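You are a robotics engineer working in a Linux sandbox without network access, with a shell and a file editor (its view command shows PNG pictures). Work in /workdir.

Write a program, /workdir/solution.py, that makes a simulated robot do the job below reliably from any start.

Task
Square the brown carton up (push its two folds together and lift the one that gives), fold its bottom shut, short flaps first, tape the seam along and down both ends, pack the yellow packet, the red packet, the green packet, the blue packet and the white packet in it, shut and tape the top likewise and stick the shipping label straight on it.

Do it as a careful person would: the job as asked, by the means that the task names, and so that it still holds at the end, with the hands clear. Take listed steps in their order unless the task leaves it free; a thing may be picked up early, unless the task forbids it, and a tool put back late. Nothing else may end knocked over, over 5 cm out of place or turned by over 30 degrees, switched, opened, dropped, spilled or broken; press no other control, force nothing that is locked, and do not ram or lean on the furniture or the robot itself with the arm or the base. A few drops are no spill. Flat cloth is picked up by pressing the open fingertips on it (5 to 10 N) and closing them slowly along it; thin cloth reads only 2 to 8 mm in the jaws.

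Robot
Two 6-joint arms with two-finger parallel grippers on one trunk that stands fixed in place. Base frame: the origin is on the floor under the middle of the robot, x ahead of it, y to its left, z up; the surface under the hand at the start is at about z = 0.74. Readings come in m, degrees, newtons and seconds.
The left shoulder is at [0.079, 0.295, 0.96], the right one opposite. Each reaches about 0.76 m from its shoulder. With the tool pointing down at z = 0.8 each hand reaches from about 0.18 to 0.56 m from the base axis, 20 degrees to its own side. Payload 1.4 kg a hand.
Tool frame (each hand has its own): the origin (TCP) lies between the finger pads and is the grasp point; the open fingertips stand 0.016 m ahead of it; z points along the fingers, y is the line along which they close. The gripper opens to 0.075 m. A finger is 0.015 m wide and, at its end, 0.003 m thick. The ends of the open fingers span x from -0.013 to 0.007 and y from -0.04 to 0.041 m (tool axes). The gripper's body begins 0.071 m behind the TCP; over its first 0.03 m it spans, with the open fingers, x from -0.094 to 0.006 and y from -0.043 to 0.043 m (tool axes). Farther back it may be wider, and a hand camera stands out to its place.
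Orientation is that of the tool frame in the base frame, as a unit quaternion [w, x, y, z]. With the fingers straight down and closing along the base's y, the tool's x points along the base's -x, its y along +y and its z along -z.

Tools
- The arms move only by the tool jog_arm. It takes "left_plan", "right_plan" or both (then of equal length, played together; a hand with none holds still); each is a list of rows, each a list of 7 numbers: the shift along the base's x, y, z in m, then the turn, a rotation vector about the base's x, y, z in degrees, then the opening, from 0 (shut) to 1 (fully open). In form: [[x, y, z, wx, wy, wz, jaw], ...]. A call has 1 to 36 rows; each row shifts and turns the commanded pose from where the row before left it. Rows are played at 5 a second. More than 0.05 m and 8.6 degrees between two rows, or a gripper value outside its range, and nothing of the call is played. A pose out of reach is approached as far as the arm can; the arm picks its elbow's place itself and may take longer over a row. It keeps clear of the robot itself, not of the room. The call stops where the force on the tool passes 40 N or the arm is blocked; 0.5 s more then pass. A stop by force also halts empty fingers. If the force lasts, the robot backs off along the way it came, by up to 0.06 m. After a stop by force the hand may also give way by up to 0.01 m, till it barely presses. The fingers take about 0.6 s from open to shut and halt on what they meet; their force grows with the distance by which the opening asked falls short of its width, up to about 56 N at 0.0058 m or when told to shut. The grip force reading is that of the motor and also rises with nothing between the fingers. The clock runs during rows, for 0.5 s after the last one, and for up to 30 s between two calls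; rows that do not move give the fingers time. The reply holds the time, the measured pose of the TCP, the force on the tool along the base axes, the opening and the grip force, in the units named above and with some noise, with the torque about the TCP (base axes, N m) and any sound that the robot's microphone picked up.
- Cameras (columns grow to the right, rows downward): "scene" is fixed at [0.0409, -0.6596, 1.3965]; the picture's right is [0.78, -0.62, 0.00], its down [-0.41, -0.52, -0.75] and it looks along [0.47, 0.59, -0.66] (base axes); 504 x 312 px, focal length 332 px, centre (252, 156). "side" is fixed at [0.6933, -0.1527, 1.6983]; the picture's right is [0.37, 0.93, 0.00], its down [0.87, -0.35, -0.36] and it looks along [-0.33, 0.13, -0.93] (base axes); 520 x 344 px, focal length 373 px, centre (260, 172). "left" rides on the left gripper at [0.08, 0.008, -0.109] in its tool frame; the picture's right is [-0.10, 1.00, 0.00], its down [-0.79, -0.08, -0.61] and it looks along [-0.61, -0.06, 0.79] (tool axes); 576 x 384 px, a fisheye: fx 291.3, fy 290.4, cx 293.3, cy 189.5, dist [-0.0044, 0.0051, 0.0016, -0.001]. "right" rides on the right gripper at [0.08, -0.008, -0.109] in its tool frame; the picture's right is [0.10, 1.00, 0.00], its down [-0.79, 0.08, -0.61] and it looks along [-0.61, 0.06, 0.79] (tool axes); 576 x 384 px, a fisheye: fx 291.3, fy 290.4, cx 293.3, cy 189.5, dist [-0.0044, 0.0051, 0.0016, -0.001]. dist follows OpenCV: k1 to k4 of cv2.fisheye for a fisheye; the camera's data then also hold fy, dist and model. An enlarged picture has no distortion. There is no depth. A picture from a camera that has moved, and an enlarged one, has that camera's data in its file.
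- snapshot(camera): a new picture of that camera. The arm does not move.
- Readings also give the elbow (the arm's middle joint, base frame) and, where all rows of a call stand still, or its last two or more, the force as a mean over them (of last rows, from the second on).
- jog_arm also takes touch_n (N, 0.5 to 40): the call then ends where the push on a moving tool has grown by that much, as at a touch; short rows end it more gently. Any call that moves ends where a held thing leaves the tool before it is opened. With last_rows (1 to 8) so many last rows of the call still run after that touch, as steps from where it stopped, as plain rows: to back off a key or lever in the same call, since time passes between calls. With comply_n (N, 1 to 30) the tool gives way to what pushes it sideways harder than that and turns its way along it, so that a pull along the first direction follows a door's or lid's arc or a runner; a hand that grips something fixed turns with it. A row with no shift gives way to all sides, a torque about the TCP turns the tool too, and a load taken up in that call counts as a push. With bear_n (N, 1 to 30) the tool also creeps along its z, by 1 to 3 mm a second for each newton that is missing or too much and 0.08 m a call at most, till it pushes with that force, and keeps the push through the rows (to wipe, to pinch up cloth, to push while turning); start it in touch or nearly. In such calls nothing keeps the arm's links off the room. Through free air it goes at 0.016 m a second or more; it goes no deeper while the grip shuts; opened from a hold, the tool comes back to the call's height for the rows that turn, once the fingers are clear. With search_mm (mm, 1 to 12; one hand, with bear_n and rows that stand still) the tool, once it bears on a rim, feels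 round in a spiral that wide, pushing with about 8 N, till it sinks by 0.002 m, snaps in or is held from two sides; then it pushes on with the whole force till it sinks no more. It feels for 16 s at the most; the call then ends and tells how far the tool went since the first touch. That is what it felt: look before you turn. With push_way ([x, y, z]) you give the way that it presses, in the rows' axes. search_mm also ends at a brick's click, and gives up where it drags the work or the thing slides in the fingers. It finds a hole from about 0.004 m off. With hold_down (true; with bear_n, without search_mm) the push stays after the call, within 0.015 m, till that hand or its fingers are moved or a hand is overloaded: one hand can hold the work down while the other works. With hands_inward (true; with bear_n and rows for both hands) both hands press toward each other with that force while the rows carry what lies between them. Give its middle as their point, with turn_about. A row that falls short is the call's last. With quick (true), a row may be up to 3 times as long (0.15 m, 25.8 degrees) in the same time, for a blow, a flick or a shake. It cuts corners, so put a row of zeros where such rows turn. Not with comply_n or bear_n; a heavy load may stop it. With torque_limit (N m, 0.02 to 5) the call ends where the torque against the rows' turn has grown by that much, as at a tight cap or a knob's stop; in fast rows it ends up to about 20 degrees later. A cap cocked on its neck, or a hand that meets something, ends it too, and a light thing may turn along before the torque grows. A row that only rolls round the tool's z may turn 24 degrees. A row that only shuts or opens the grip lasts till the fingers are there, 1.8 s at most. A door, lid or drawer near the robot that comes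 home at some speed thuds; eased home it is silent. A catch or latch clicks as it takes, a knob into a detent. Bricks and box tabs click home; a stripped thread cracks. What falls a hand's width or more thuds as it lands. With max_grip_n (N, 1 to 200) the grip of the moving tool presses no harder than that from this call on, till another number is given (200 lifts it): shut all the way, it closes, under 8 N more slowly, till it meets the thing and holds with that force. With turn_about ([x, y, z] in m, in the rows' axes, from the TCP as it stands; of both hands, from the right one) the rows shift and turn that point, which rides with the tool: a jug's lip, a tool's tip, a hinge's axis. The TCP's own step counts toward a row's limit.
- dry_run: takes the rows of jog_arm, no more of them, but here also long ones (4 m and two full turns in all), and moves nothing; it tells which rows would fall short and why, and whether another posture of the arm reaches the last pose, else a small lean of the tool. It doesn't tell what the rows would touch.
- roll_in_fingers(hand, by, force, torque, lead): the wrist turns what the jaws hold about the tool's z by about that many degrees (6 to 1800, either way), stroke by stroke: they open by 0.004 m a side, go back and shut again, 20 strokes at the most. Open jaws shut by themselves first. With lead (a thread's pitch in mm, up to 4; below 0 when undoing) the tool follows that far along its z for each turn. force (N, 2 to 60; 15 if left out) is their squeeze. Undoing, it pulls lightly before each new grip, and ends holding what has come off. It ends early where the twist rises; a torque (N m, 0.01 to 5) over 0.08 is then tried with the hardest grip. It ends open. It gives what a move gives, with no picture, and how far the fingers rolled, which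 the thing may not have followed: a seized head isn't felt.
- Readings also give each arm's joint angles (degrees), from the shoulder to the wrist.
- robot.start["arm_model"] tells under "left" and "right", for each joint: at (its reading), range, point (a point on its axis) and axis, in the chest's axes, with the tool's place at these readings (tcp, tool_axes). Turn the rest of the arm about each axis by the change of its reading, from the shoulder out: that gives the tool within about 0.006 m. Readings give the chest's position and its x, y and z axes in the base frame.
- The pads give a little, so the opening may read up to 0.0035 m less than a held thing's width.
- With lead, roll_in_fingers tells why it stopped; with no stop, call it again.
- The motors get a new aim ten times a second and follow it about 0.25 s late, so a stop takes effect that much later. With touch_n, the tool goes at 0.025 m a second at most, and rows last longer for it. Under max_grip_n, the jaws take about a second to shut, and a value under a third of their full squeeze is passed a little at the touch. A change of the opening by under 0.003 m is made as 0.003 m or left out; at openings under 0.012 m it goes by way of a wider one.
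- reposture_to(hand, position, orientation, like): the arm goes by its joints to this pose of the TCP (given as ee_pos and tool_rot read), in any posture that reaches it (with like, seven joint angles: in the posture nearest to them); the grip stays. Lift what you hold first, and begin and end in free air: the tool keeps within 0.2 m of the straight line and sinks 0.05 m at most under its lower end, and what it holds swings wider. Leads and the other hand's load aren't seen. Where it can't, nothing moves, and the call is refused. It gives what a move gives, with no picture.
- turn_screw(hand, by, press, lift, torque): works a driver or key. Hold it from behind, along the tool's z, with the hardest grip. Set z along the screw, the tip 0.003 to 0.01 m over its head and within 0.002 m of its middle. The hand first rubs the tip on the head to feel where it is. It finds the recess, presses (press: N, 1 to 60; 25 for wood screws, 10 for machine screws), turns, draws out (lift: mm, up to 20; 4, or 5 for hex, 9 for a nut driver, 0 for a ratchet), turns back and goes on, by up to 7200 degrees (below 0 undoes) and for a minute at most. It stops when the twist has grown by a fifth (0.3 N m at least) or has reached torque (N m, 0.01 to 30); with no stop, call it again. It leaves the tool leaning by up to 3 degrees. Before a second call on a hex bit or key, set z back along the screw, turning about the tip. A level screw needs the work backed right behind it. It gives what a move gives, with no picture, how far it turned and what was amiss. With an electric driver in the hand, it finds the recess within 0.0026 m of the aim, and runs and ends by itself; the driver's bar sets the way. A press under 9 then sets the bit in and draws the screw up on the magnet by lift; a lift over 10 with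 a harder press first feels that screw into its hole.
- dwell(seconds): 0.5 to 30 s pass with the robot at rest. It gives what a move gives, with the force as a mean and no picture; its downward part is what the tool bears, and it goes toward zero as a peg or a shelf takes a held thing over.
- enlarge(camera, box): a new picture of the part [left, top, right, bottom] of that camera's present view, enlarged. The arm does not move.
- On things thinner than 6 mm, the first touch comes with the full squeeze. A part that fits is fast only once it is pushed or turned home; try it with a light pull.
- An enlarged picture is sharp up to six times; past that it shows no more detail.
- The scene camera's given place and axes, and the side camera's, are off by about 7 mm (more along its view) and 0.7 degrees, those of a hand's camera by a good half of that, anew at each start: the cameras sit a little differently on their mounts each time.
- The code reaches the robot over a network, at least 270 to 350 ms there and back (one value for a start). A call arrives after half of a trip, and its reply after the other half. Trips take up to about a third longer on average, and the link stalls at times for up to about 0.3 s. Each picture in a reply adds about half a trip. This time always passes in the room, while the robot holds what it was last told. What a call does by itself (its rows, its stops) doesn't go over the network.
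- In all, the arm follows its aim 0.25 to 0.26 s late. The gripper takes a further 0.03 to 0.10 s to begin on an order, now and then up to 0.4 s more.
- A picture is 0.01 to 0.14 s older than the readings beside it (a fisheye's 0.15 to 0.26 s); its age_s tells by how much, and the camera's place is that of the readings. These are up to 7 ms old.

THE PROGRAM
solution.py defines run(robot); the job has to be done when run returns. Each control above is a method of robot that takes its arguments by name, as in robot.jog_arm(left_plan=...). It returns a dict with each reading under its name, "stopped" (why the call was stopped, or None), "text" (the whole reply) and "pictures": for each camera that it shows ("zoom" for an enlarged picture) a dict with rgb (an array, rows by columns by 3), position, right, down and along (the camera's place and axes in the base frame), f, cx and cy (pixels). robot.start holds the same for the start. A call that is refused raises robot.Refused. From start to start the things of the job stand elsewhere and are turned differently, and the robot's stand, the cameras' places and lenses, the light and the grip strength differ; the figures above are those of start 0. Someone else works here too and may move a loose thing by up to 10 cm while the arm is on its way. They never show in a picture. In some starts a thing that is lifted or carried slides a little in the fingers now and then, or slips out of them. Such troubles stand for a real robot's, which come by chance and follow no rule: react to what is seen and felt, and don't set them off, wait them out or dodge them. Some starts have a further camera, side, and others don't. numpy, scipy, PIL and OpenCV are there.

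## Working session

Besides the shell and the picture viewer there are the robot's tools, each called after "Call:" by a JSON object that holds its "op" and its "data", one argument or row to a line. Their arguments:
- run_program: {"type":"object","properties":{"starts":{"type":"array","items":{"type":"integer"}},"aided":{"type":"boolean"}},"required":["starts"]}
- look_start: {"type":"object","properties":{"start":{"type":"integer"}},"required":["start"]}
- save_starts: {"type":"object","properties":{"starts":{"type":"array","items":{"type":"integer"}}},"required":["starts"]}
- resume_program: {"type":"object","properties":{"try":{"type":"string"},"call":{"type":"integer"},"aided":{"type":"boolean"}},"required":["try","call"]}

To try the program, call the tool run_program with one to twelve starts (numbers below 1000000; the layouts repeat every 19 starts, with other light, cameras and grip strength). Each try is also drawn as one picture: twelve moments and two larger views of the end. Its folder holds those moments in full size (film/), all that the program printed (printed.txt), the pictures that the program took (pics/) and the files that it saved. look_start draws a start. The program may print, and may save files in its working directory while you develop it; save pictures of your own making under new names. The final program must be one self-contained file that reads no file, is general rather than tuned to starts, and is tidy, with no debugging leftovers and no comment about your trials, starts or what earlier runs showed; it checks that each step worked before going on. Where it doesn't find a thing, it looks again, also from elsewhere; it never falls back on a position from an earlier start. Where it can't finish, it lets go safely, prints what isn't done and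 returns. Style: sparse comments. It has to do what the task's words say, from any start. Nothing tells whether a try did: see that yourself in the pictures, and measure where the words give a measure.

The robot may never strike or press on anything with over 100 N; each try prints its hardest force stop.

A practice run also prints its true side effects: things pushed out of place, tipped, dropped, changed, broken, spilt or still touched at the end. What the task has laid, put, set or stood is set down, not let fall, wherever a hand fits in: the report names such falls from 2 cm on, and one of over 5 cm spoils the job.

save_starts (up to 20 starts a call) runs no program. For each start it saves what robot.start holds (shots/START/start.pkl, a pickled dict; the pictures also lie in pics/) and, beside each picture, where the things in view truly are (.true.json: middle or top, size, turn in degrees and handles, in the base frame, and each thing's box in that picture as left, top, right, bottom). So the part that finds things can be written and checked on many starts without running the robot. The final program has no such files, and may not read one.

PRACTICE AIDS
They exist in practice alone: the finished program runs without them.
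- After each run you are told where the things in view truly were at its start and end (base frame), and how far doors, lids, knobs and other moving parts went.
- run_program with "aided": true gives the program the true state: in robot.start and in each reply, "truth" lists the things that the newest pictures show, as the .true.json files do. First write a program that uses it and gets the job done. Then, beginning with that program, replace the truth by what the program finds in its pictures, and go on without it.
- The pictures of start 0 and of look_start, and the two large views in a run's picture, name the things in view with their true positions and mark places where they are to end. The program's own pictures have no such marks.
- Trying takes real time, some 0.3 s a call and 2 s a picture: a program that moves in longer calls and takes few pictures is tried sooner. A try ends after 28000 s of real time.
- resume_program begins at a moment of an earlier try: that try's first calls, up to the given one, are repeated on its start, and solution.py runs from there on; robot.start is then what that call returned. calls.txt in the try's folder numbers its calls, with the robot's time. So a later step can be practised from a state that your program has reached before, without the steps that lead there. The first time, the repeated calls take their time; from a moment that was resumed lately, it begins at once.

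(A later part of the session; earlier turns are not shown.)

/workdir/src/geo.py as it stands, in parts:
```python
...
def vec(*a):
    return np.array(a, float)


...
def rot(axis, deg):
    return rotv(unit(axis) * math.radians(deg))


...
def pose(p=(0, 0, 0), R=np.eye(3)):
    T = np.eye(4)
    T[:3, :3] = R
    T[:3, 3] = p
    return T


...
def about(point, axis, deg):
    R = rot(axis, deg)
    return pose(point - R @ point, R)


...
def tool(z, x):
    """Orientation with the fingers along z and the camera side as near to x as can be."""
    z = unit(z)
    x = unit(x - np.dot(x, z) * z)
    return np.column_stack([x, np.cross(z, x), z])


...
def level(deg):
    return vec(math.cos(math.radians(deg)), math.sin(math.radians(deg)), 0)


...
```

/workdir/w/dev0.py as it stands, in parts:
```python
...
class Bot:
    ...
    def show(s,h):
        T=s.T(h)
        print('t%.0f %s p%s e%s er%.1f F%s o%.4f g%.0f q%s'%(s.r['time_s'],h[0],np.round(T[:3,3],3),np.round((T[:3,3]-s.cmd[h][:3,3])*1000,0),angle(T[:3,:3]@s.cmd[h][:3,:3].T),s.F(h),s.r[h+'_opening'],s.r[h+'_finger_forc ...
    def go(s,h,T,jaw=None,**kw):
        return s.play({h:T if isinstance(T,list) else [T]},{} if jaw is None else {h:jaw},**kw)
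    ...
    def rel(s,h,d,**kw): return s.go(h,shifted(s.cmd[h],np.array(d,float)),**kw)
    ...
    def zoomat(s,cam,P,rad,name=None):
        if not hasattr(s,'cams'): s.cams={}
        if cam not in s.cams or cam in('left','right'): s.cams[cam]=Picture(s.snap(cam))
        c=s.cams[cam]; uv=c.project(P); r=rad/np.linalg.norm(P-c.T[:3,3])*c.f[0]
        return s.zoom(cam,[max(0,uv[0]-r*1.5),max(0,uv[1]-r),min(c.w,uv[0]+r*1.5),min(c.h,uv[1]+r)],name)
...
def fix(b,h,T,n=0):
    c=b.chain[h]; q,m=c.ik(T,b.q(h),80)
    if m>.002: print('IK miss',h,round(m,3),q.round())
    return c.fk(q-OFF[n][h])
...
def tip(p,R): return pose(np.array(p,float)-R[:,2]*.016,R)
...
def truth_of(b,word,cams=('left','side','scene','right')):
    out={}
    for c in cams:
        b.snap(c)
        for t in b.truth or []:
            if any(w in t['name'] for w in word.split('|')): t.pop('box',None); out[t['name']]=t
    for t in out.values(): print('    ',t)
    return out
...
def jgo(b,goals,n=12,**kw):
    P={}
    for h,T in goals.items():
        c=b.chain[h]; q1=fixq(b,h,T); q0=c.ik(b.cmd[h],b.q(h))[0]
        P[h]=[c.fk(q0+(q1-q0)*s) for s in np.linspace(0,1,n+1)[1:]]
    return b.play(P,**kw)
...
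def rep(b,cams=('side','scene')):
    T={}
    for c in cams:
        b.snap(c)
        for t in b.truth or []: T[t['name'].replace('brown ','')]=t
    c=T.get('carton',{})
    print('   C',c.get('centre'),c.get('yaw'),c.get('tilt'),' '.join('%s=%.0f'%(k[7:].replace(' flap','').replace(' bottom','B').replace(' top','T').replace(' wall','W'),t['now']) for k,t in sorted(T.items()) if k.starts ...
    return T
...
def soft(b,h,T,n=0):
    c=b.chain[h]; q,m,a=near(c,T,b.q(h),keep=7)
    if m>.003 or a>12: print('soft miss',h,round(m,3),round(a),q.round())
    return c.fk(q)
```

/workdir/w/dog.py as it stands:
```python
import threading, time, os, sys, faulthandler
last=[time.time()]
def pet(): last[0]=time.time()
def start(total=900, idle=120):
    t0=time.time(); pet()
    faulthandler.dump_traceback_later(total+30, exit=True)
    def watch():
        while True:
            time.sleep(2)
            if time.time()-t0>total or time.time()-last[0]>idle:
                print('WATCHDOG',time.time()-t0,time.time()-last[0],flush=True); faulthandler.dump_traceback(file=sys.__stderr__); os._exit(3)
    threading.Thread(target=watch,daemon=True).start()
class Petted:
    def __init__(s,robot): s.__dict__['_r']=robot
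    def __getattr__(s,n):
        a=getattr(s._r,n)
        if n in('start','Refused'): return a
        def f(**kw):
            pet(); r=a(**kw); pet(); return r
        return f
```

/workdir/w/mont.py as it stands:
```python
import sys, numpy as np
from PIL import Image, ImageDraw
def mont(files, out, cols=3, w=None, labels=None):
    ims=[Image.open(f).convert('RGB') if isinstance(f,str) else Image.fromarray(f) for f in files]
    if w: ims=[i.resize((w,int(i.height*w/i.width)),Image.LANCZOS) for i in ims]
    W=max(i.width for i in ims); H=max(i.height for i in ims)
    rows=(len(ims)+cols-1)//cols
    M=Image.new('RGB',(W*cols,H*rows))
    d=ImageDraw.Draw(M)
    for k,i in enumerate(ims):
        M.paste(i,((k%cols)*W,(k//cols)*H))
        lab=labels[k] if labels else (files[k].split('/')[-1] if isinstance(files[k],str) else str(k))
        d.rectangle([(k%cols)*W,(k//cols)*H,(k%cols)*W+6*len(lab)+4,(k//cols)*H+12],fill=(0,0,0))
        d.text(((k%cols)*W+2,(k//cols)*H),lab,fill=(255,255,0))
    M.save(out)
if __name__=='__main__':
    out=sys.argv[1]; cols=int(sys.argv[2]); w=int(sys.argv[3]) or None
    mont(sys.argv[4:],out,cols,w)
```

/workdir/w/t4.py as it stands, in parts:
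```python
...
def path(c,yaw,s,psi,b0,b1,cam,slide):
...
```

```bash
cd /workdir; d=$(./last); cut -c1-260 $d/log.txt; python3 w/mont.py /tmp/m.png 2 700 $d/a0.png $d/a1.png $d/a2.png $d/a3.png
```

```text
t280 l p[ 0.407 -0.131  0.997] e[18. -3. 11.] er5.0 F[ 8.8 -4.8  7.2] o0.0750 g0 q[ 53  42  48  54  87 -32]
t280 r p[ 0.363 -0.292  0.942] e[4. 6. 8.] er1.9 F[-0.9 -1.6  8. ] o0.0000 g41 q[-17   2 116  52  70  62]
     {'name': 'brown carton right bottom flap', 'centre': [0.406, -0.29, 0.923], 'handles': [[0.374, -0.26, 0.923]], 'moves': 'turns', 'axis': [-0.99, -0.14, 0.0], 'pivot': [0.412, -0.333, 0.923], 'now': 89.8, 'shut_open': [90.0, 0.0]}
     {'name': 'brown carton left bottom flap', 'centre': [0.376, -0.136, 0.923], 'handles': [[0.407, -0.167, 0.924]], 'moves': 'turns', 'axis': [0.99, 0.14, 0.0], 'pivot': [0.37, -0.093, 0.923], 'now': 89.8, 'shut_open': [90.0, 0.0]}
     {'name': 'brown carton front bottom flap', 'centre': [0.347, -0.218, 0.927], 'handles': [[0.375, -0.173, 0.927]], 'moves': 'turns', 'axis': [-0.17, 0.98, 0.0], 'pivot': [0.305, -0.225, 0.927], 'now': 90.0, 'shut_open': [90.0, 0.0]}
     {'name': 'brown carton right wall', 'centre': [0.412, -0.333, 0.876], 'moves': 'turns', 'axis': [0.0, 0.0, 1.0], 'pivot': [0.328, -0.343, 0.876], 'now': 87.7, 'shut_open': [90.0, 0.0]}
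     {'name': 'brown carton back bottom flap', 'centre': [0.466, -0.203, 0.969], 'handles': [[0.465, -0.243, 1.003]], 'moves': 'turns', 'axis': [0.17, -0.98, 0.0], 'pivot': [0.477, -0.201, 0.927], 'now': 14.3, 'shut_open': [90.0, 0.0]}
     {'name': 'brown carton left wall', 'centre': [0.37, -0.093, 0.876], 'moves': 'turns', 'axis': [0.0, 0.0, 1.0], 'pivot': [0.454, -0.083, 0.876], 'now': 87.7, 'shut_open': [90.0, 0.0]}
     {'name': 'brown carton back wall', 'centre': [0.477, -0.201, 0.876], 'moves': 'turns', 'axis': [0.0, 0.0, 1.0], 'pivot': [0.496, -0.32, 0.876], 'now': 92.3, 'shut_open': [90.0, 0.0]}
```

View /tmp/m.png

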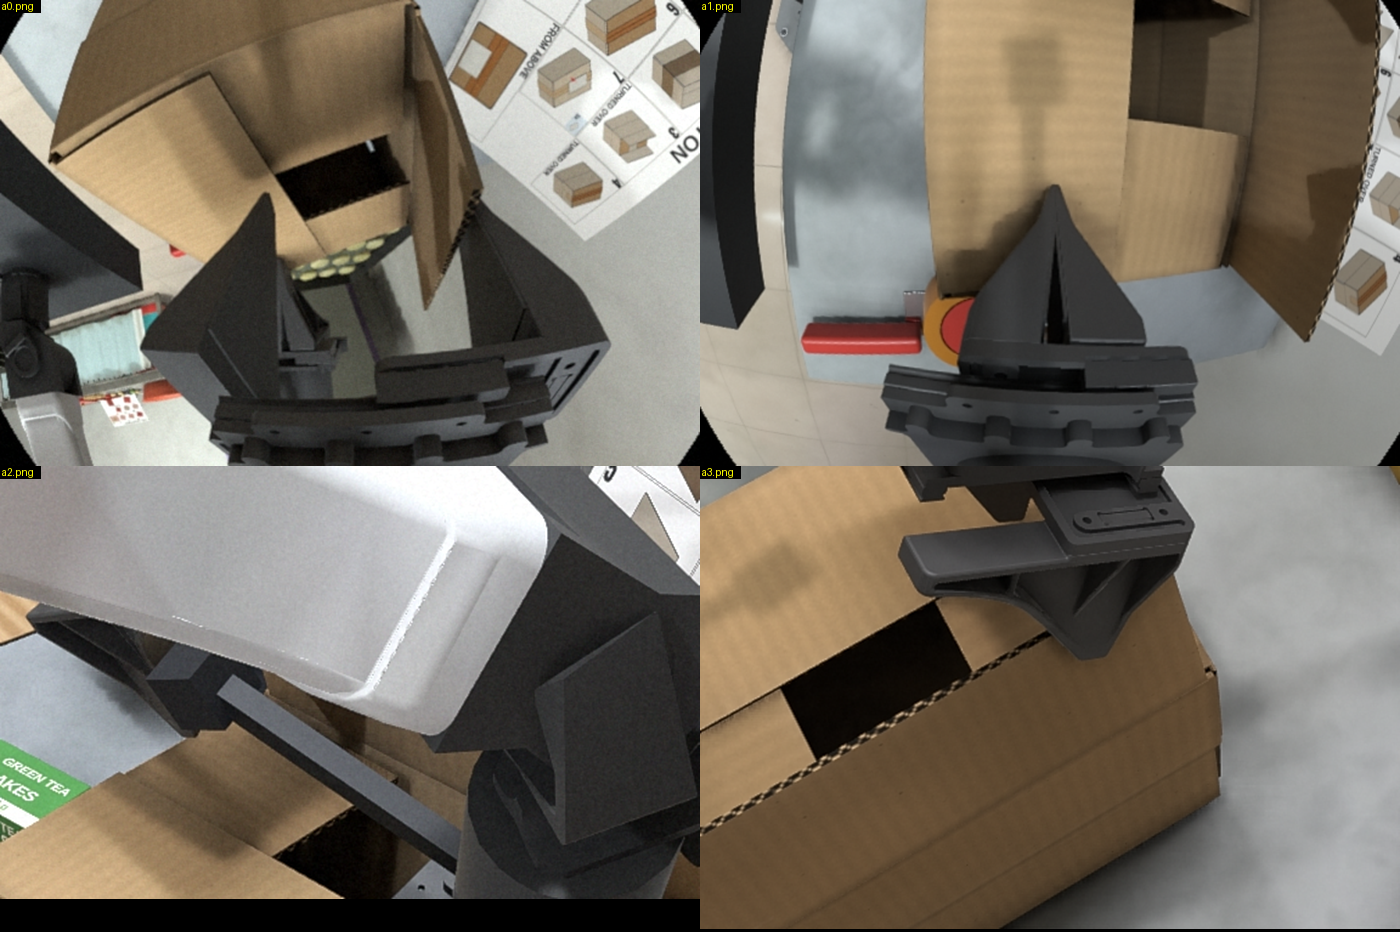

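```bash
cd /workdir
cat > solution.py <<'E'
import sys; sys.path.insert(0,'/workdir/w')
from dev0 import *
def run(robot):
    sys.stdout=open('log.txt','w',buffering=1)
    b=Bot(robot,600,'042_start0')
    c=vec(.39,-.21,.927); u=level(-80); v=np.cross(Z,u)
    for i in range(5):
        b.rel('right',-v*.008); b.show('left'); rep(b)
    for i in range(3):
        b.rel('right',Z*.006); b.show('left'); rep(b)
E
```

```text
(no output)
```

Call:
{"op": "resume_program", "data": {
  "try": "042_start0",
  "call": 173,
  "aided": true
}}

```text
start 0: the program ran to its end; ended at 297 s after 24 calls; force stops 0; side effects: ct carton back bottom is still touched; ct carton front bottom is still touched; picture: runs/044_start0/film.png
truly, at the start (base frame, m): brown carton middle [0.377, -0.099, 0.742], turned -89.0 degrees; yellow packet middle [0.328, 0.108, 0.757], turned 93.0 degrees; brown carton inside top [0.332, -0.1, 0.828], turned -89.0 degrees; red packet middle [0.227, 0.166, 0.757], turned 83.0 degrees; green packet middle [0.424, 0.13, 0.757], turned -78.0 degrees; blue packet middle [0.408, 0.246, 0.757], turned 23.0 degrees; white packet middle [0.558, 0.033, 0.757], turned -92.0 degrees; shipping label middle [0.582, 0.194, 0.815], turned -97.0 degrees; brown carton left bottom flap middle [0.286, -0.066, 0.749], turned to 0.0 degrees (shut 90.0, open 0.0); brown carton front bottom flap middle [0.283, -0.101, 0.742], turned to 0.0 degrees (shut 90.0, open 0.0); brown carton left wall middle [0.376, -0.064, 0.749], turned to 2.0 degrees (shut 90.0, open 0.0); brown carton back bottom flap middle [0.286, -0.271, 0.752], turned to 0.0 degrees (shut 90.0, open 0.0); brown carton left top flap middle [0.466, -0.062, 0.749], turned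 to 0.0 degrees (shut 90.0, open 0.0); label feeder middle [0.608, 0.191, 0.777], turned -97.0 degrees; brown carton front top flap middle [0.471, -0.097, 0.742], turned to 0.0 degrees (shut 90.0, open 0.0); brown carton back wall middle [0.38, -0.269, 0.752], turned to 178.0 degrees (shut 90.0, open 0.0)
truly, at the end (base frame, m): brown carton middle [0.284, -0.228, 0.874], turned -82.0 degrees; yellow packet middle [0.328, 0.108, 0.757], turned 93.0 degrees; brown carton inside top [0.369, -0.216, 0.92], turned -82.0 degrees; red packet middle [0.227, 0.166, 0.757], turned 83.0 degrees; green packet middle [0.424, 0.13, 0.757], turned -78.0 degrees; blue packet middle [0.408, 0.246, 0.757], turned 23.0 degrees; white packet middle [0.558, 0.033, 0.757], turned -92.0 degrees; shipping label middle [0.582, 0.194, 0.815], turned -97.0 degrees; brown carton right bottom flap middle [0.382, -0.297, 0.924], turned to 87.9 degrees (shut 90.0, open 0.0); brown carton front bottom flap middle [0.323, -0.223, 0.94], turned to 70.5 degrees (shut 90.0, open 0.0); brown carton left bottom flap middle [0.357, -0.141, 0.923], turned to 89.3 degrees (shut 90.0, open 0.0); brown carton back bottom flap middle [0.452, -0.211, 0.97], turned to 5.0 degrees (shut 90.0, open 0.0); brown carton right wall middle [0.387, -0.34, 0.875], turned to 88.0 degrees (shut 90.0, open 0.0); brown carton left wall middle [0.353, -0.098, 0.875], turned to 88.0 degrees (shut 90.0, open 0.0); brown carton back wall middle [0.456, -0.21, 0.876], turned to 92.0 degrees (shut 90.0, open 0.0); brown carton right top flap middle [0.388, -0.34, 0.786], turned to 0.0 degrees (shut 90.0, open 0.0)
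truly, parts that move: brown carton left bottom flap turns from 90 (shut) to 0 (open) degrees: 0 at the start, 0 to 89.8 on the way, 89.3 at the end; brown carton front bottom flap turns from 90 (shut) to 0 (open) degrees: 0 at the start, 0 to 90 on the way, 70.5 at the end; brown carton left wall turns from 90 (shut) to 0 (open) degrees: 2 at the start, 2 to 88 on the way, 88 at the end; brown carton back bottom flap turns from 90 (shut) to 0 (open) degrees: 0 at the start, 0 to 14.3 on the way, 5 at the end; brown carton left top flap turns from 90 (shut) to 0 (open) degrees: 0 at the start, 0 to 0 on the way, 0 at the end; brown carton front top flap turns from 90 (shut) to 0 (open) degrees: 0 at the start, 0 to 0 on the way, 0 at the end; brown carton back wall turns from 90 (shut) to 0 (open) degrees: 178 at the start, 92 to 178 on the way, 92 at the end; brown carton right bottom flap turns from 90 (shut) to 0 (open) degrees: 89.7 at the start, 87.9 to 89.8 on the way, 87.9 at the end
```

```bash
cd /workdir; d=$(./last); cut -c1-100 $d/log.txt
```

```text
t281 r p[ 0.359 -0.293  0.942] e[8. 6. 7.] er2.4 F[ 3.3 -3.4  9.1] o0.0000 g41 q[-17   1 118  52  69
t281 l p[ 0.406 -0.131  0.997] e[18. -3. 11.] er4.9 F[ 6.7 -2.4  7.3] o0.0750 g0 q[ 53  42  48  54  
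   C [0.301, -0.226, 0.876] -80.0 90 backB=12 backW=92 frontB=90 leftB=90 leftW=88 rightB=90 rightW=
t283 r p[ 0.354 -0.295  0.942] e[10.  5.  7.] er2.8 F[ 5.7 -1.5  6.8] o0.0000 g41 q[-18   0 119  52 
t283 l p[ 0.405 -0.131  0.998] e[17. -3. 12.] er5.0 F[ 4.9 -2.   7. ] o0.0750 g0 q[ 53  42  48  54  
   C [0.296, -0.227, 0.876] -80.0 90 backB=9 backW=92 frontB=90 leftB=90 leftW=88 rightB=90 rightW=8
t285 r p[ 0.348 -0.297  0.941] e[13.  5.  6.] er3.4 F[ 5.4 -1.2  5.8] o0.0000 g41 q[-19  -1 121  51 
t285 l p[ 0.405 -0.132  0.998] e[16. -3. 12.] er5.0 F[ 2.9 -2.2  6.8] o0.0750 g0 q[ 53  42  48  54  
   C [0.292, -0.228, 0.875] -80.0 90 backB=6 backW=92 frontB=90 leftB=90 leftW=88 rightB=90 rightW=8
t287 r p[ 0.341 -0.298  0.94 ] e[14.  5.  6.] er3.6 F[ 6.4 -0.5  5.9] o0.0000 g41 q[-20  -3 122  51 
t287 l p[ 0.403 -0.133  0.998] e[14. -5. 12.] er4.7 F[ 6.2 -6.   8.6] o0.0750 g0 q[ 53  42  48  54  
   C [0.287, -0.228, 0.874] -81.0 89 backB=5 backW=92 frontB=90 leftB=90 leftW=88 rightB=90 rightW=8
t289 r p[ 0.334 -0.3    0.94 ] e[15.  5.  6.] er3.8 F[6.  0.1 3.1] o0.0000 g41 q[-21  -4 124  51  68
t289 l p[ 0.401 -0.136  0.999] e[13. -7. 13.] er4.5 F[ 4.2 -4.6  7.2] o0.0750 g0 q[ 53  42  49  54  
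   C [0.283, -0.228, 0.874] -82.0 89 backB=4 backW=92 frontB=90 leftB=90 leftW=88 rightB=90 rightW=8
t291 r p[ 0.332 -0.3    0.945] e[13.  4.  5.] er3.4 F[2.8 0.8 1.1] o0.0000 g41 q[-21  -5 123  53  68
t291 l p[ 0.401 -0.136  0.999] e[13. -7. 13.] er4.5 F[ 3.1 -4.7  6.4] o0.0750 g0 q[ 53  42  49  54  
   C [0.282, -0.228, 0.874] -82.0 89 backB=4 backW=92 frontB=84 leftB=90 leftW=88 rightB=89 rightW=8
t293 r p[ 0.33 -0.3   0.95] e[11.  4.  4.] er2.8 F[1.9 0.9 0.3] o0.0000 g41 q[-21  -5 122  55  69  5
t293 l p[ 0.401 -0.136  0.999] e[13. -7. 13.] er4.4 F[ 4.7 -3.5  5.8] o0.0750 g0 q[ 53  42  49  54  
   C [0.283, -0.228, 0.874] -82.0 89 backB=4 backW=92 frontB=78 leftB=90 leftW=88 rightB=89 rightW=8
t296 r p[ 0.327 -0.301  0.956] e[8. 3. 3.] er2.0 F[ 2.  -0.5 -0.8] o0.0000 g41 q[-21  -5 120  57  69
t296 l p[ 0.401 -0.136  0.999] e[13. -7. 13.] er4.4 F[ 3.2 -2.2  6.2] o0.0750 g0 q[ 53  42  49  54  
   C [0.284, -0.228, 0.874] -82.0 89 backB=5 backW=92 frontB=71 leftB=89 leftW=88 rightB=88 rightW=8
```

```bash
cd /workdir
cat > solution.py <<'E'
import sys; sys.path.insert(0,'/workdir/w')
from dev0 import *
def run(robot):
    sys.stdout=open('log.txt','w',buffering=1)
    b=Bot(robot,600,'042_start0')
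    c=vec(.401,-.214,.927); u=level(-84); v=np.cross(Z,u)
    tn=lambda a: math.tan(math.radians(a))
    def P(h,a,w,z,t,fw,x): return fix(b,h,soft(b,h,tip(c+u*a+v*w+Z*z,rot(u,fw)@tool(-Z+u*tn(t),x))))
    H=lambda a,w,z,t=35,fw=20: P('right',a,w,z,-t,fw,-u)
    S=lambda a,w,z,t=42,fw=-5: P('left',a,w,z,t,fw,-u)
    def arc(th):
        t=math.radians(th); r=np.interp(th,[0,60,90],[.072,.06,.05]); return (-.085,.089-.0375-r*math.sin(t),r*math.cos(t),np.interp(th,[0,45,90],[42,40,28]),np.interp(th,[0,60,90],[-5,0,0]))
    b.go('left',[S(-.15,-.02,.11),S(-.09,.075,.11)],jaw=1,show=False)
    b.go('left',[S(*arc(-20))],show=False)
    b.go('left',[S(*arc(t)) for t in(0,15,30,45)],step=.012); rep(b)
    b.go('left',[S(*arc(t)) for t in(60,75,90)]+[S(-.085,0,-.01,28,0)],step=.012); rep(b)
    b.go('right',[H(.1,-.03,.06,15,15),H(.18,0,.09,0,25)]); rep(b); b.zoomat('side',c,.2,'a3')
    truth_of(b,'gun|tape')
E
cd w; python3 fake0.py 0; grep -i "miss\|reach" /tmp/fk/log.txt | head -8
```

```text
soft miss left 0.021 5 [ 38.  51.  24.  69.  59. -33.]
soft miss left 0.011 3 [ 39.  55.  25.  66.  59. -33.]
soft miss left 0.005 2 [ 41.  54.  24.  69.  60. -32.]
```

Call:
{"op": "resume_program", "data": {
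  "try": "042_start0",
  "call": 168,
  "aided": true
}}

```text
start 0: the program ran to its end; ended at 289 s after 17 calls; force stops 0; side effects: ct carton back bottom is still touched; picture: runs/045_start0/film.png
truly, at the start (base frame, m): brown carton middle [0.377, -0.099, 0.742], turned -89.0 degrees; yellow packet middle [0.328, 0.108, 0.757], turned 93.0 degrees; brown carton inside top [0.332, -0.1, 0.828], turned -89.0 degrees; red packet middle [0.227, 0.166, 0.757], turned 83.0 degrees; green packet middle [0.424, 0.13, 0.757], turned -78.0 degrees; blue packet middle [0.408, 0.246, 0.757], turned 23.0 degrees; white packet middle [0.558, 0.033, 0.757], turned -92.0 degrees; shipping label middle [0.582, 0.194, 0.815], turned -97.0 degrees; brown carton left bottom flap middle [0.286, -0.066, 0.749], turned to 0.0 degrees (shut 90.0, open 0.0); brown carton front bottom flap middle [0.283, -0.101, 0.742], turned to 0.0 degrees (shut 90.0, open 0.0); brown carton left wall middle [0.376, -0.064, 0.749], turned to 2.0 degrees (shut 90.0, open 0.0); brown carton back bottom flap middle [0.286, -0.271, 0.752], turned to 0.0 degrees (shut 90.0, open 0.0); brown carton left top flap middle [0.466, -0.062, 0.749], turned to 0.0 degrees (shut 90.0, open 0.0); label feeder middle [0.608, 0.191, 0.777], turned -97.0 degrees; brown carton front top flap middle [0.471, -0.097, 0.742], turned to 0.0 degrees (shut 90.0, open 0.0); brown carton back wall middle [0.38, -0.269, 0.752], turned to 178.0 degrees (shut 90.0, open 0.0)
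truly, at the end (base frame, m): brown carton middle [0.302, -0.229, 0.876], turned -78.0 degrees; yellow packet middle [0.328, 0.108, 0.757], turned 93.0 degrees; brown carton inside top [0.387, -0.211, 0.921], turned -78.0 degrees; red packet middle [0.227, 0.166, 0.757], turned 83.0 degrees; green packet middle [0.424, 0.13, 0.757], turned -78.0 degrees; blue packet middle [0.408, 0.246, 0.757], turned 23.0 degrees; white packet middle [0.558, 0.033, 0.757], turned -92.0 degrees; shipping label middle [0.582, 0.194, 0.815], turned -97.0 degrees; brown carton left bottom flap middle [0.37, -0.136, 0.924], turned to 88.5 degrees (shut 90.0, open 0.0); brown carton back bottom flap middle [0.467, -0.198, 0.97], turned to 8.4 degrees (shut 90.0, open 0.0); brown carton left wall middle [0.362, -0.093, 0.876], turned to 88.5 degrees (shut 90.0, open 0.0); brown carton back wall middle [0.473, -0.197, 0.876], turned to 91.5 degrees (shut 90.0, open 0.0); brown carton front bottom flap middle [0.336, -0.222, 0.954], turned to 51.9 degrees (shut 90.0, open 0.0); brown carton right bottom flap middle [0.405, -0.29, 0.926], turned to 86.4 degrees (shut 90.0, open 0.0); brown carton right wall middle [0.413, -0.332, 0.876], turned to 88.5 degrees (shut 90.0, open 0.0); brown carton left top flap middle [0.363, -0.094, 0.787], turned to 1.2 degrees (shut 90.0, open 0.0)
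truly, parts that move: brown carton left bottom flap turns from 90 (shut) to 0 (open) degrees: 0 at the start, 0 to 99.4 on the way, 88.5 at the end; brown carton front bottom flap turns from 90 (shut) to 0 (open) degrees: 0 at the start, -1.5 to 90.1 on the way, 51.9 at the end; brown carton left wall turns from 90 (shut) to 0 (open) degrees: 2 at the start, 2 to 90.3 on the way, 88.5 at the end; brown carton back bottom flap turns from 90 (shut) to 0 (open) degrees: 0 at the start, -5.3 to 8.4 on the way, 8.4 at the end; brown carton left top flap turns from 90 (shut) to 0 (open) degrees: 0 at the start, 0 to 1.3 on the way, 1.2 at the end; brown carton front top flap turns from 90 (shut) to 0 (open) degrees: 0 at the start, 0 to 0 on the way, 0 at the end; brown carton back wall turns from 90 (shut) to 0 (open) degrees: 178 at the start, 89.7 to 178 on the way, 91.5 at the end; brown carton right bottom flap turns from 90 (shut) to 0 (open) degrees: 69.1 at the start, 69.1 to 100 on the way, 86.4 at the end
```

```bash
cd /workdir; d=$(./last); cut -c1-300 $d/log.txt; tail -1 $d/calls.txt
```

```text
soft miss left 0.02 5 [ 38.  58.  10.  76.  59. -33.]
soft miss left 0.012 3 [ 39.  56.  24.  67.  59. -33.]
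soft miss left 0.005 2 [ 41.  54.  24.  69.  60. -32.]
t278 l p[ 0.412 -0.123  0.99 ] e[14. -1.  4.] er3.5 F[10.2 -4.1  5.2] o0.0750 g0 q[ 46  41  53  50  68 -31]
   C [0.303, -0.226, 0.876] -79.0 90 backB=8 backW=92 frontB=90 leftB=90 leftW=88 rightB=90 rightW=88
t282 l p[ 0.414 -0.135  0.958] e[23. -9. 25.] er7.8 F[ 1.2  2.4 19.1] o0.0750 g0 q[ 50  49  43  57  78 -32]
   C [0.301, -0.227, 0.876] -78.0 90 backB=8 backW=92 frontB=90 leftB=90 leftW=88 rightB=90 rightW=88
t285 r p[ 0.41  -0.387  1.03 ] e[-2.  7. -1.] er2.0 F[ 0.1 -0.3 -2.2] o0.0000 g41 q[-26   5  92  62  78  58]
   C [0.302, -0.229, 0.876] -78.0 90 backB=8 backW=92 frontB=52 leftB=88 leftW=88 rightB=86 rightW=88
185 288.6 s snapshot
```

```bash
cd /workdir
cat > solution.py <<'E'
import sys; sys.path.insert(0,'/workdir/w')
from dev0 import *
def run(robot):
    sys.stdout=open('log.txt','w',buffering=1)
    b=Bot(robot,600,'042_start0')
    c=vec(.401,-.214,.927); u=level(-84); v=np.cross(Z,u)
    tn=lambda a: math.tan(math.radians(a))
    def P(h,a,w,z,t,fw,x): return fix(b,h,soft(b,h,tip(c+u*a+v*w+Z*z,rot(u,fw)@tool(-Z+u*tn(t),x))))
    H=lambda a,w,z,t=35,fw=20: P('right',a,w,z,-t,fw,-u)
    S=lambda a,w,z,t=28,fw=0: P('left',a,w,z,t,fw,-u)
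    hinge=c+v*.0865
    def G(phi,back=0,up=0):
        R=tool(-Z+u*tn(62),-u); T=pose(hinge-u*.097+Z*.062-R[:,2]*back+v*up,R)
        return fix(b,'left',about(hinge,u,phi)@T)
    jgo(b,{'left':G(0,.07)},jaw={'left':.55})
    b.go('left',[G(0,.02),G(0)],step=.015,show=False)
    b.go('left',G(0),jaw=0,hold=5,max_grip_n=15); rep(b)
    for p in(10,20,40,60,80): b.go('left',[G(p)],turn=5); rep(b)
    b.zoomat('side',c,.2,'a0')
    b.go('left',[G(60),G(42)],turn=6); b.go('left',G(42),jaw=.55,hold=3); rep(b)
    b.go('left',G(42,.07),show=False)
    b.go('left',[S(-.085,.012,.085)],jaw=1); rep(b)
    b.go('left',[S(-.085,.01,.04),S(-.085,0,-.01)],step=.012); rep(b)
    b.go('right',[H(.1,-.03,.06,15,15),H(.18,0,.09,0,25)]); rep(b); b.zoomat('side',c,.2,'a3')
    truth_of(b,'gun|tape',('side','scene','right'))
E
cd w; python3 fake0.py 0; grep -i "miss\|reach" /tmp/fk/log.txt | head -8
```

```text
soft miss left 0.006 7 [ 48.  51.  25.  74.  74. -31.]
soft miss left 0.004 2 [ 49.  55.  24.  75.  74. -32.]
```

Call:
{"op": "resume_program", "data": {
  "try": "042_start0",
  "call": 168,
  "aided": true
}}

```text
start 0: the program ran to its end; ended at 316 s after 40 calls; force stops 0; side effects: ct carton back bottom is still touched; ct carton front bottom is still touched; picture: runs/046_start0/film.png
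truly, at the start (base frame, m): brown carton middle [0.377, -0.099, 0.742], turned -89.0 degrees; yellow packet middle [0.328, 0.108, 0.757], turned 93.0 degrees; brown carton inside top [0.332, -0.1, 0.828], turned -89.0 degrees; red packet middle [0.227, 0.166, 0.757], turned 83.0 degrees; green packet middle [0.424, 0.13, 0.757], turned -78.0 degrees; blue packet middle [0.408, 0.246, 0.757], turned 23.0 degrees; white packet middle [0.558, 0.033, 0.757], turned -92.0 degrees; shipping label middle [0.582, 0.194, 0.815], turned -97.0 degrees; brown carton left bottom flap middle [0.286, -0.066, 0.749], turned to 0.0 degrees (shut 90.0, open 0.0); brown carton front bottom flap middle [0.283, -0.101, 0.742], turned to 0.0 degrees (shut 90.0, open 0.0); brown carton left wall middle [0.376, -0.064, 0.749], turned to 2.0 degrees (shut 90.0, open 0.0); brown carton back bottom flap middle [0.286, -0.271, 0.752], turned to 0.0 degrees (shut 90.0, open 0.0); brown carton left top flap middle [0.466, -0.062, 0.749], turned to 0.0 degrees (shut 90.0, open 0.0); label feeder middle [0.608, 0.191, 0.777], turned -97.0 degrees; brown carton front top flap middle [0.471, -0.097, 0.742], turned to 0.0 degrees (shut 90.0, open 0.0); brown carton back wall middle [0.38, -0.269, 0.752], turned to 178.0 degrees (shut 90.0, open 0.0)
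truly, at the end (base frame, m): brown carton middle [0.316, -0.223, 0.876], turned -84.0 degrees; yellow packet middle [0.328, 0.108, 0.757], turned 93.0 degrees; brown carton inside top [0.402, -0.214, 0.921], turned -84.0 degrees; red packet middle [0.227, 0.166, 0.757], turned 83.0 degrees; green packet middle [0.424, 0.13, 0.757], turned -78.0 degrees; blue packet middle [0.408, 0.246, 0.757], turned 23.0 degrees; white packet middle [0.558, 0.033, 0.757], turned -92.0 degrees; shipping label middle [0.582, 0.194, 0.815], turned -97.0 degrees; brown carton left bottom flap middle [0.392, -0.138, 0.923], turned to 90.0 degrees (shut 90.0, open 0.0); brown carton left wall middle [0.389, -0.095, 0.876], turned to 88.2 degrees (shut 90.0, open 0.0); brown carton front bottom flap middle [0.358, -0.218, 0.927], turned to 90.3 degrees (shut 90.0, open 0.0); brown carton back bottom flap middle [0.446, -0.214, 0.929], turned to 87.4 degrees (shut 90.0, open 0.0); brown carton right bottom flap middle [0.412, -0.294, 0.923], turned to 90.0 degrees (shut 90.0, open 0.0); brown carton back wall middle [0.489, -0.209, 0.876], turned to 91.8 degrees (shut 90.0, open 0.0); brown carton left top flap middle [0.389, -0.096, 0.787], turned to 1.2 degrees (shut 90.0, open 0.0); brown carton right wall middle [0.415, -0.337, 0.876], turned to 88.2 degrees (shut 90.0, open 0.0)
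truly, parts that move: brown carton left bottom flap turns from 90 (shut) to 0 (open) degrees: 0 at the start, 0 to 90 on the way, 90 at the end; brown carton front bottom flap turns from 90 (shut) to 0 (open) degrees: 0 at the start, 0 to 90.3 on the way, 90.3 at the end; brown carton left wall turns from 90 (shut) to 0 (open) degrees: 2 at the start, 2 to 89.9 on the way, 88.2 at the end; brown carton back bottom flap turns from 90 (shut) to 0 (open) degrees: 0 at the start, -0.7 to 87.4 on the way, 87.4 at the end; brown carton left top flap turns from 90 (shut) to 0 (open) degrees: 0 at the start, 0 to 1.2 on the way, 1.2 at the end; brown carton front top flap turns from 90 (shut) to 0 (open) degrees: 0 at the start, 0 to 0 on the way, 0 at the end; brown carton back wall turns from 90 (shut) to 0 (open) degrees: 178 at the start, 90.1 to 178 on the way, 91.8 at the end; brown carton right bottom flap turns from 90 (shut) to 0 (open) degrees: 89.7 at the start, 89.7 to 90 on the way, 90 at the end
```

```bash
cd /workdir; d=$(./last); cut -c1-300 $d/log.txt; tail -1 $d/calls.txt
```

```text
t274 l p[ 0.469 -0.056  1.027] e[-1. -4. -0.] er1.5 F[-0.3  0.7 -4. ] o0.0414 g0 q[ 30  29  76  26  43 -32]
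t281 l p[ 0.475 -0.112  0.994] e[-1. -1.  2.] er0.5 F[ 6.1 -2.8  4.6] o0.0032 g18 q[ 35  38  70  20  48 -28]
   C [0.315, -0.223, 0.876] -84.0 90 backW=90 frontB=90 leftB=90 leftW=90 rightB=90 rightW=90
t283 l p[ 0.466 -0.113  0.994] e[ 0. -1.  2.] er1.7 F[ 8.5 -2.9  4.6] o0.0032 g18 q[ 38  32  80  11  54 -31]
   C [0.314, -0.223, 0.876] -84.0 90 backB=9 backW=90 frontB=90 leftB=90 leftW=90 rightB=90 rightW=90
t286 l p[ 0.455 -0.114  0.992] e[-0. -1.  3.] er2.0 F[ 7.1 -2.2  3. ] o0.0032 g18 q[ 40  27  91   1  60 -36]
   C [0.314, -0.223, 0.876] -84.0 90 backB=18 backW=90 frontB=90 leftB=90 leftW=90 rightB=90 rightW=90
t288 l p[ 0.436 -0.117  0.982] e[-0. -2.  4.] er2.2 F[ 4.6 -3.4  2.1] o0.0032 g18 q[ 46  22 108 -19  72 -48]
   C [0.314, -0.223, 0.876] -84.0 90 backB=38 backW=91 frontB=90 leftB=90 leftW=89 rightB=90 rightW=89
t291 l p[ 0.421 -0.117  0.966] e[-0. -1.  4.] er2.2 F[1.1 0.6 4.4] o0.0032 g18 q[ 50  24 121 -42  80 -63]
   C [0.314, -0.223, 0.876] -84.0 90 backB=58 backW=90 frontB=90 leftB=90 leftW=90 rightB=90 rightW=90
t294 l p[ 0.416 -0.117  0.953] e[ 1. -2. 11.] er5.4 F[-1.9  9.4 13.9] o0.0040 g18 q[ 53  33 127 -69  86 -76]
   C [0.318, -0.223, 0.876] -84.0 88 backB=74 backW=90 frontB=90 leftB=90 leftW=90 rightB=90 rightW=90
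t299 l p[ 0.437 -0.118  0.98 ] e[ 3. -3.  3.] er1.4 F[-0.2 -1.5 -0.2] o0.0032 g15 q[ 46  22 110 -23  73 -52]
t301 l p[ 0.436 -0.117  0.978] e[ 1. -3.  1.] er0.6 F[ 4.2 -4.3 -2.2] o0.0412 g0 q[ 46  22 110 -22  73 -52]
   C [0.316, -0.223, 0.876] -84.0 90 backB=40 backW=92 frontB=90 leftB=90 leftW=88 rightB=90 rightW=88
soft miss left 0.006 7 [ 48.  51.  25.  74.  74. -31.]
t306 l p[ 0.413 -0.133  1.032] e[ 14. -13.  10.] er5.0 F[-2.1  3.7 -0.8] o0.0750 g0 q[ 49  51  24  69  75 -32]
   C [0.316, -0.223, 0.876] -84.0 90 backB=40 backW=92 frontB=90 leftB=90 leftW=88 rightB=90 rightW=88
soft miss left 0.004 2 [ 49.  55.  24.  75.  74. -32.]
t309 l p[ 0.392 -0.123  0.949] e[ 1.  2. 16.] er1.0 F[ 0.   4.2 20.3] o0.0750 g0 q[ 50  50  42  63  75 -32]
   C [0.316, -0.223, 0.876] -84.0 90 backB=87 backW=92 frontB=90 leftB=90 leftW=88 rightB=90 rightW=88
t312 r p[ 0.409 -0.388  1.031] e[-3.  6. -0.] er1.8 F[-0.3  0.3 -1.9] o0.0000 g41 q[-26   5  92  62  78  58]
   C [0.316, -0.223, 0.876] -84.0 90 backB=87 backW=92 frontB=90 leftB=90 leftW=88 rightB=90 rightW=88
208 315.4 s snapshot
```

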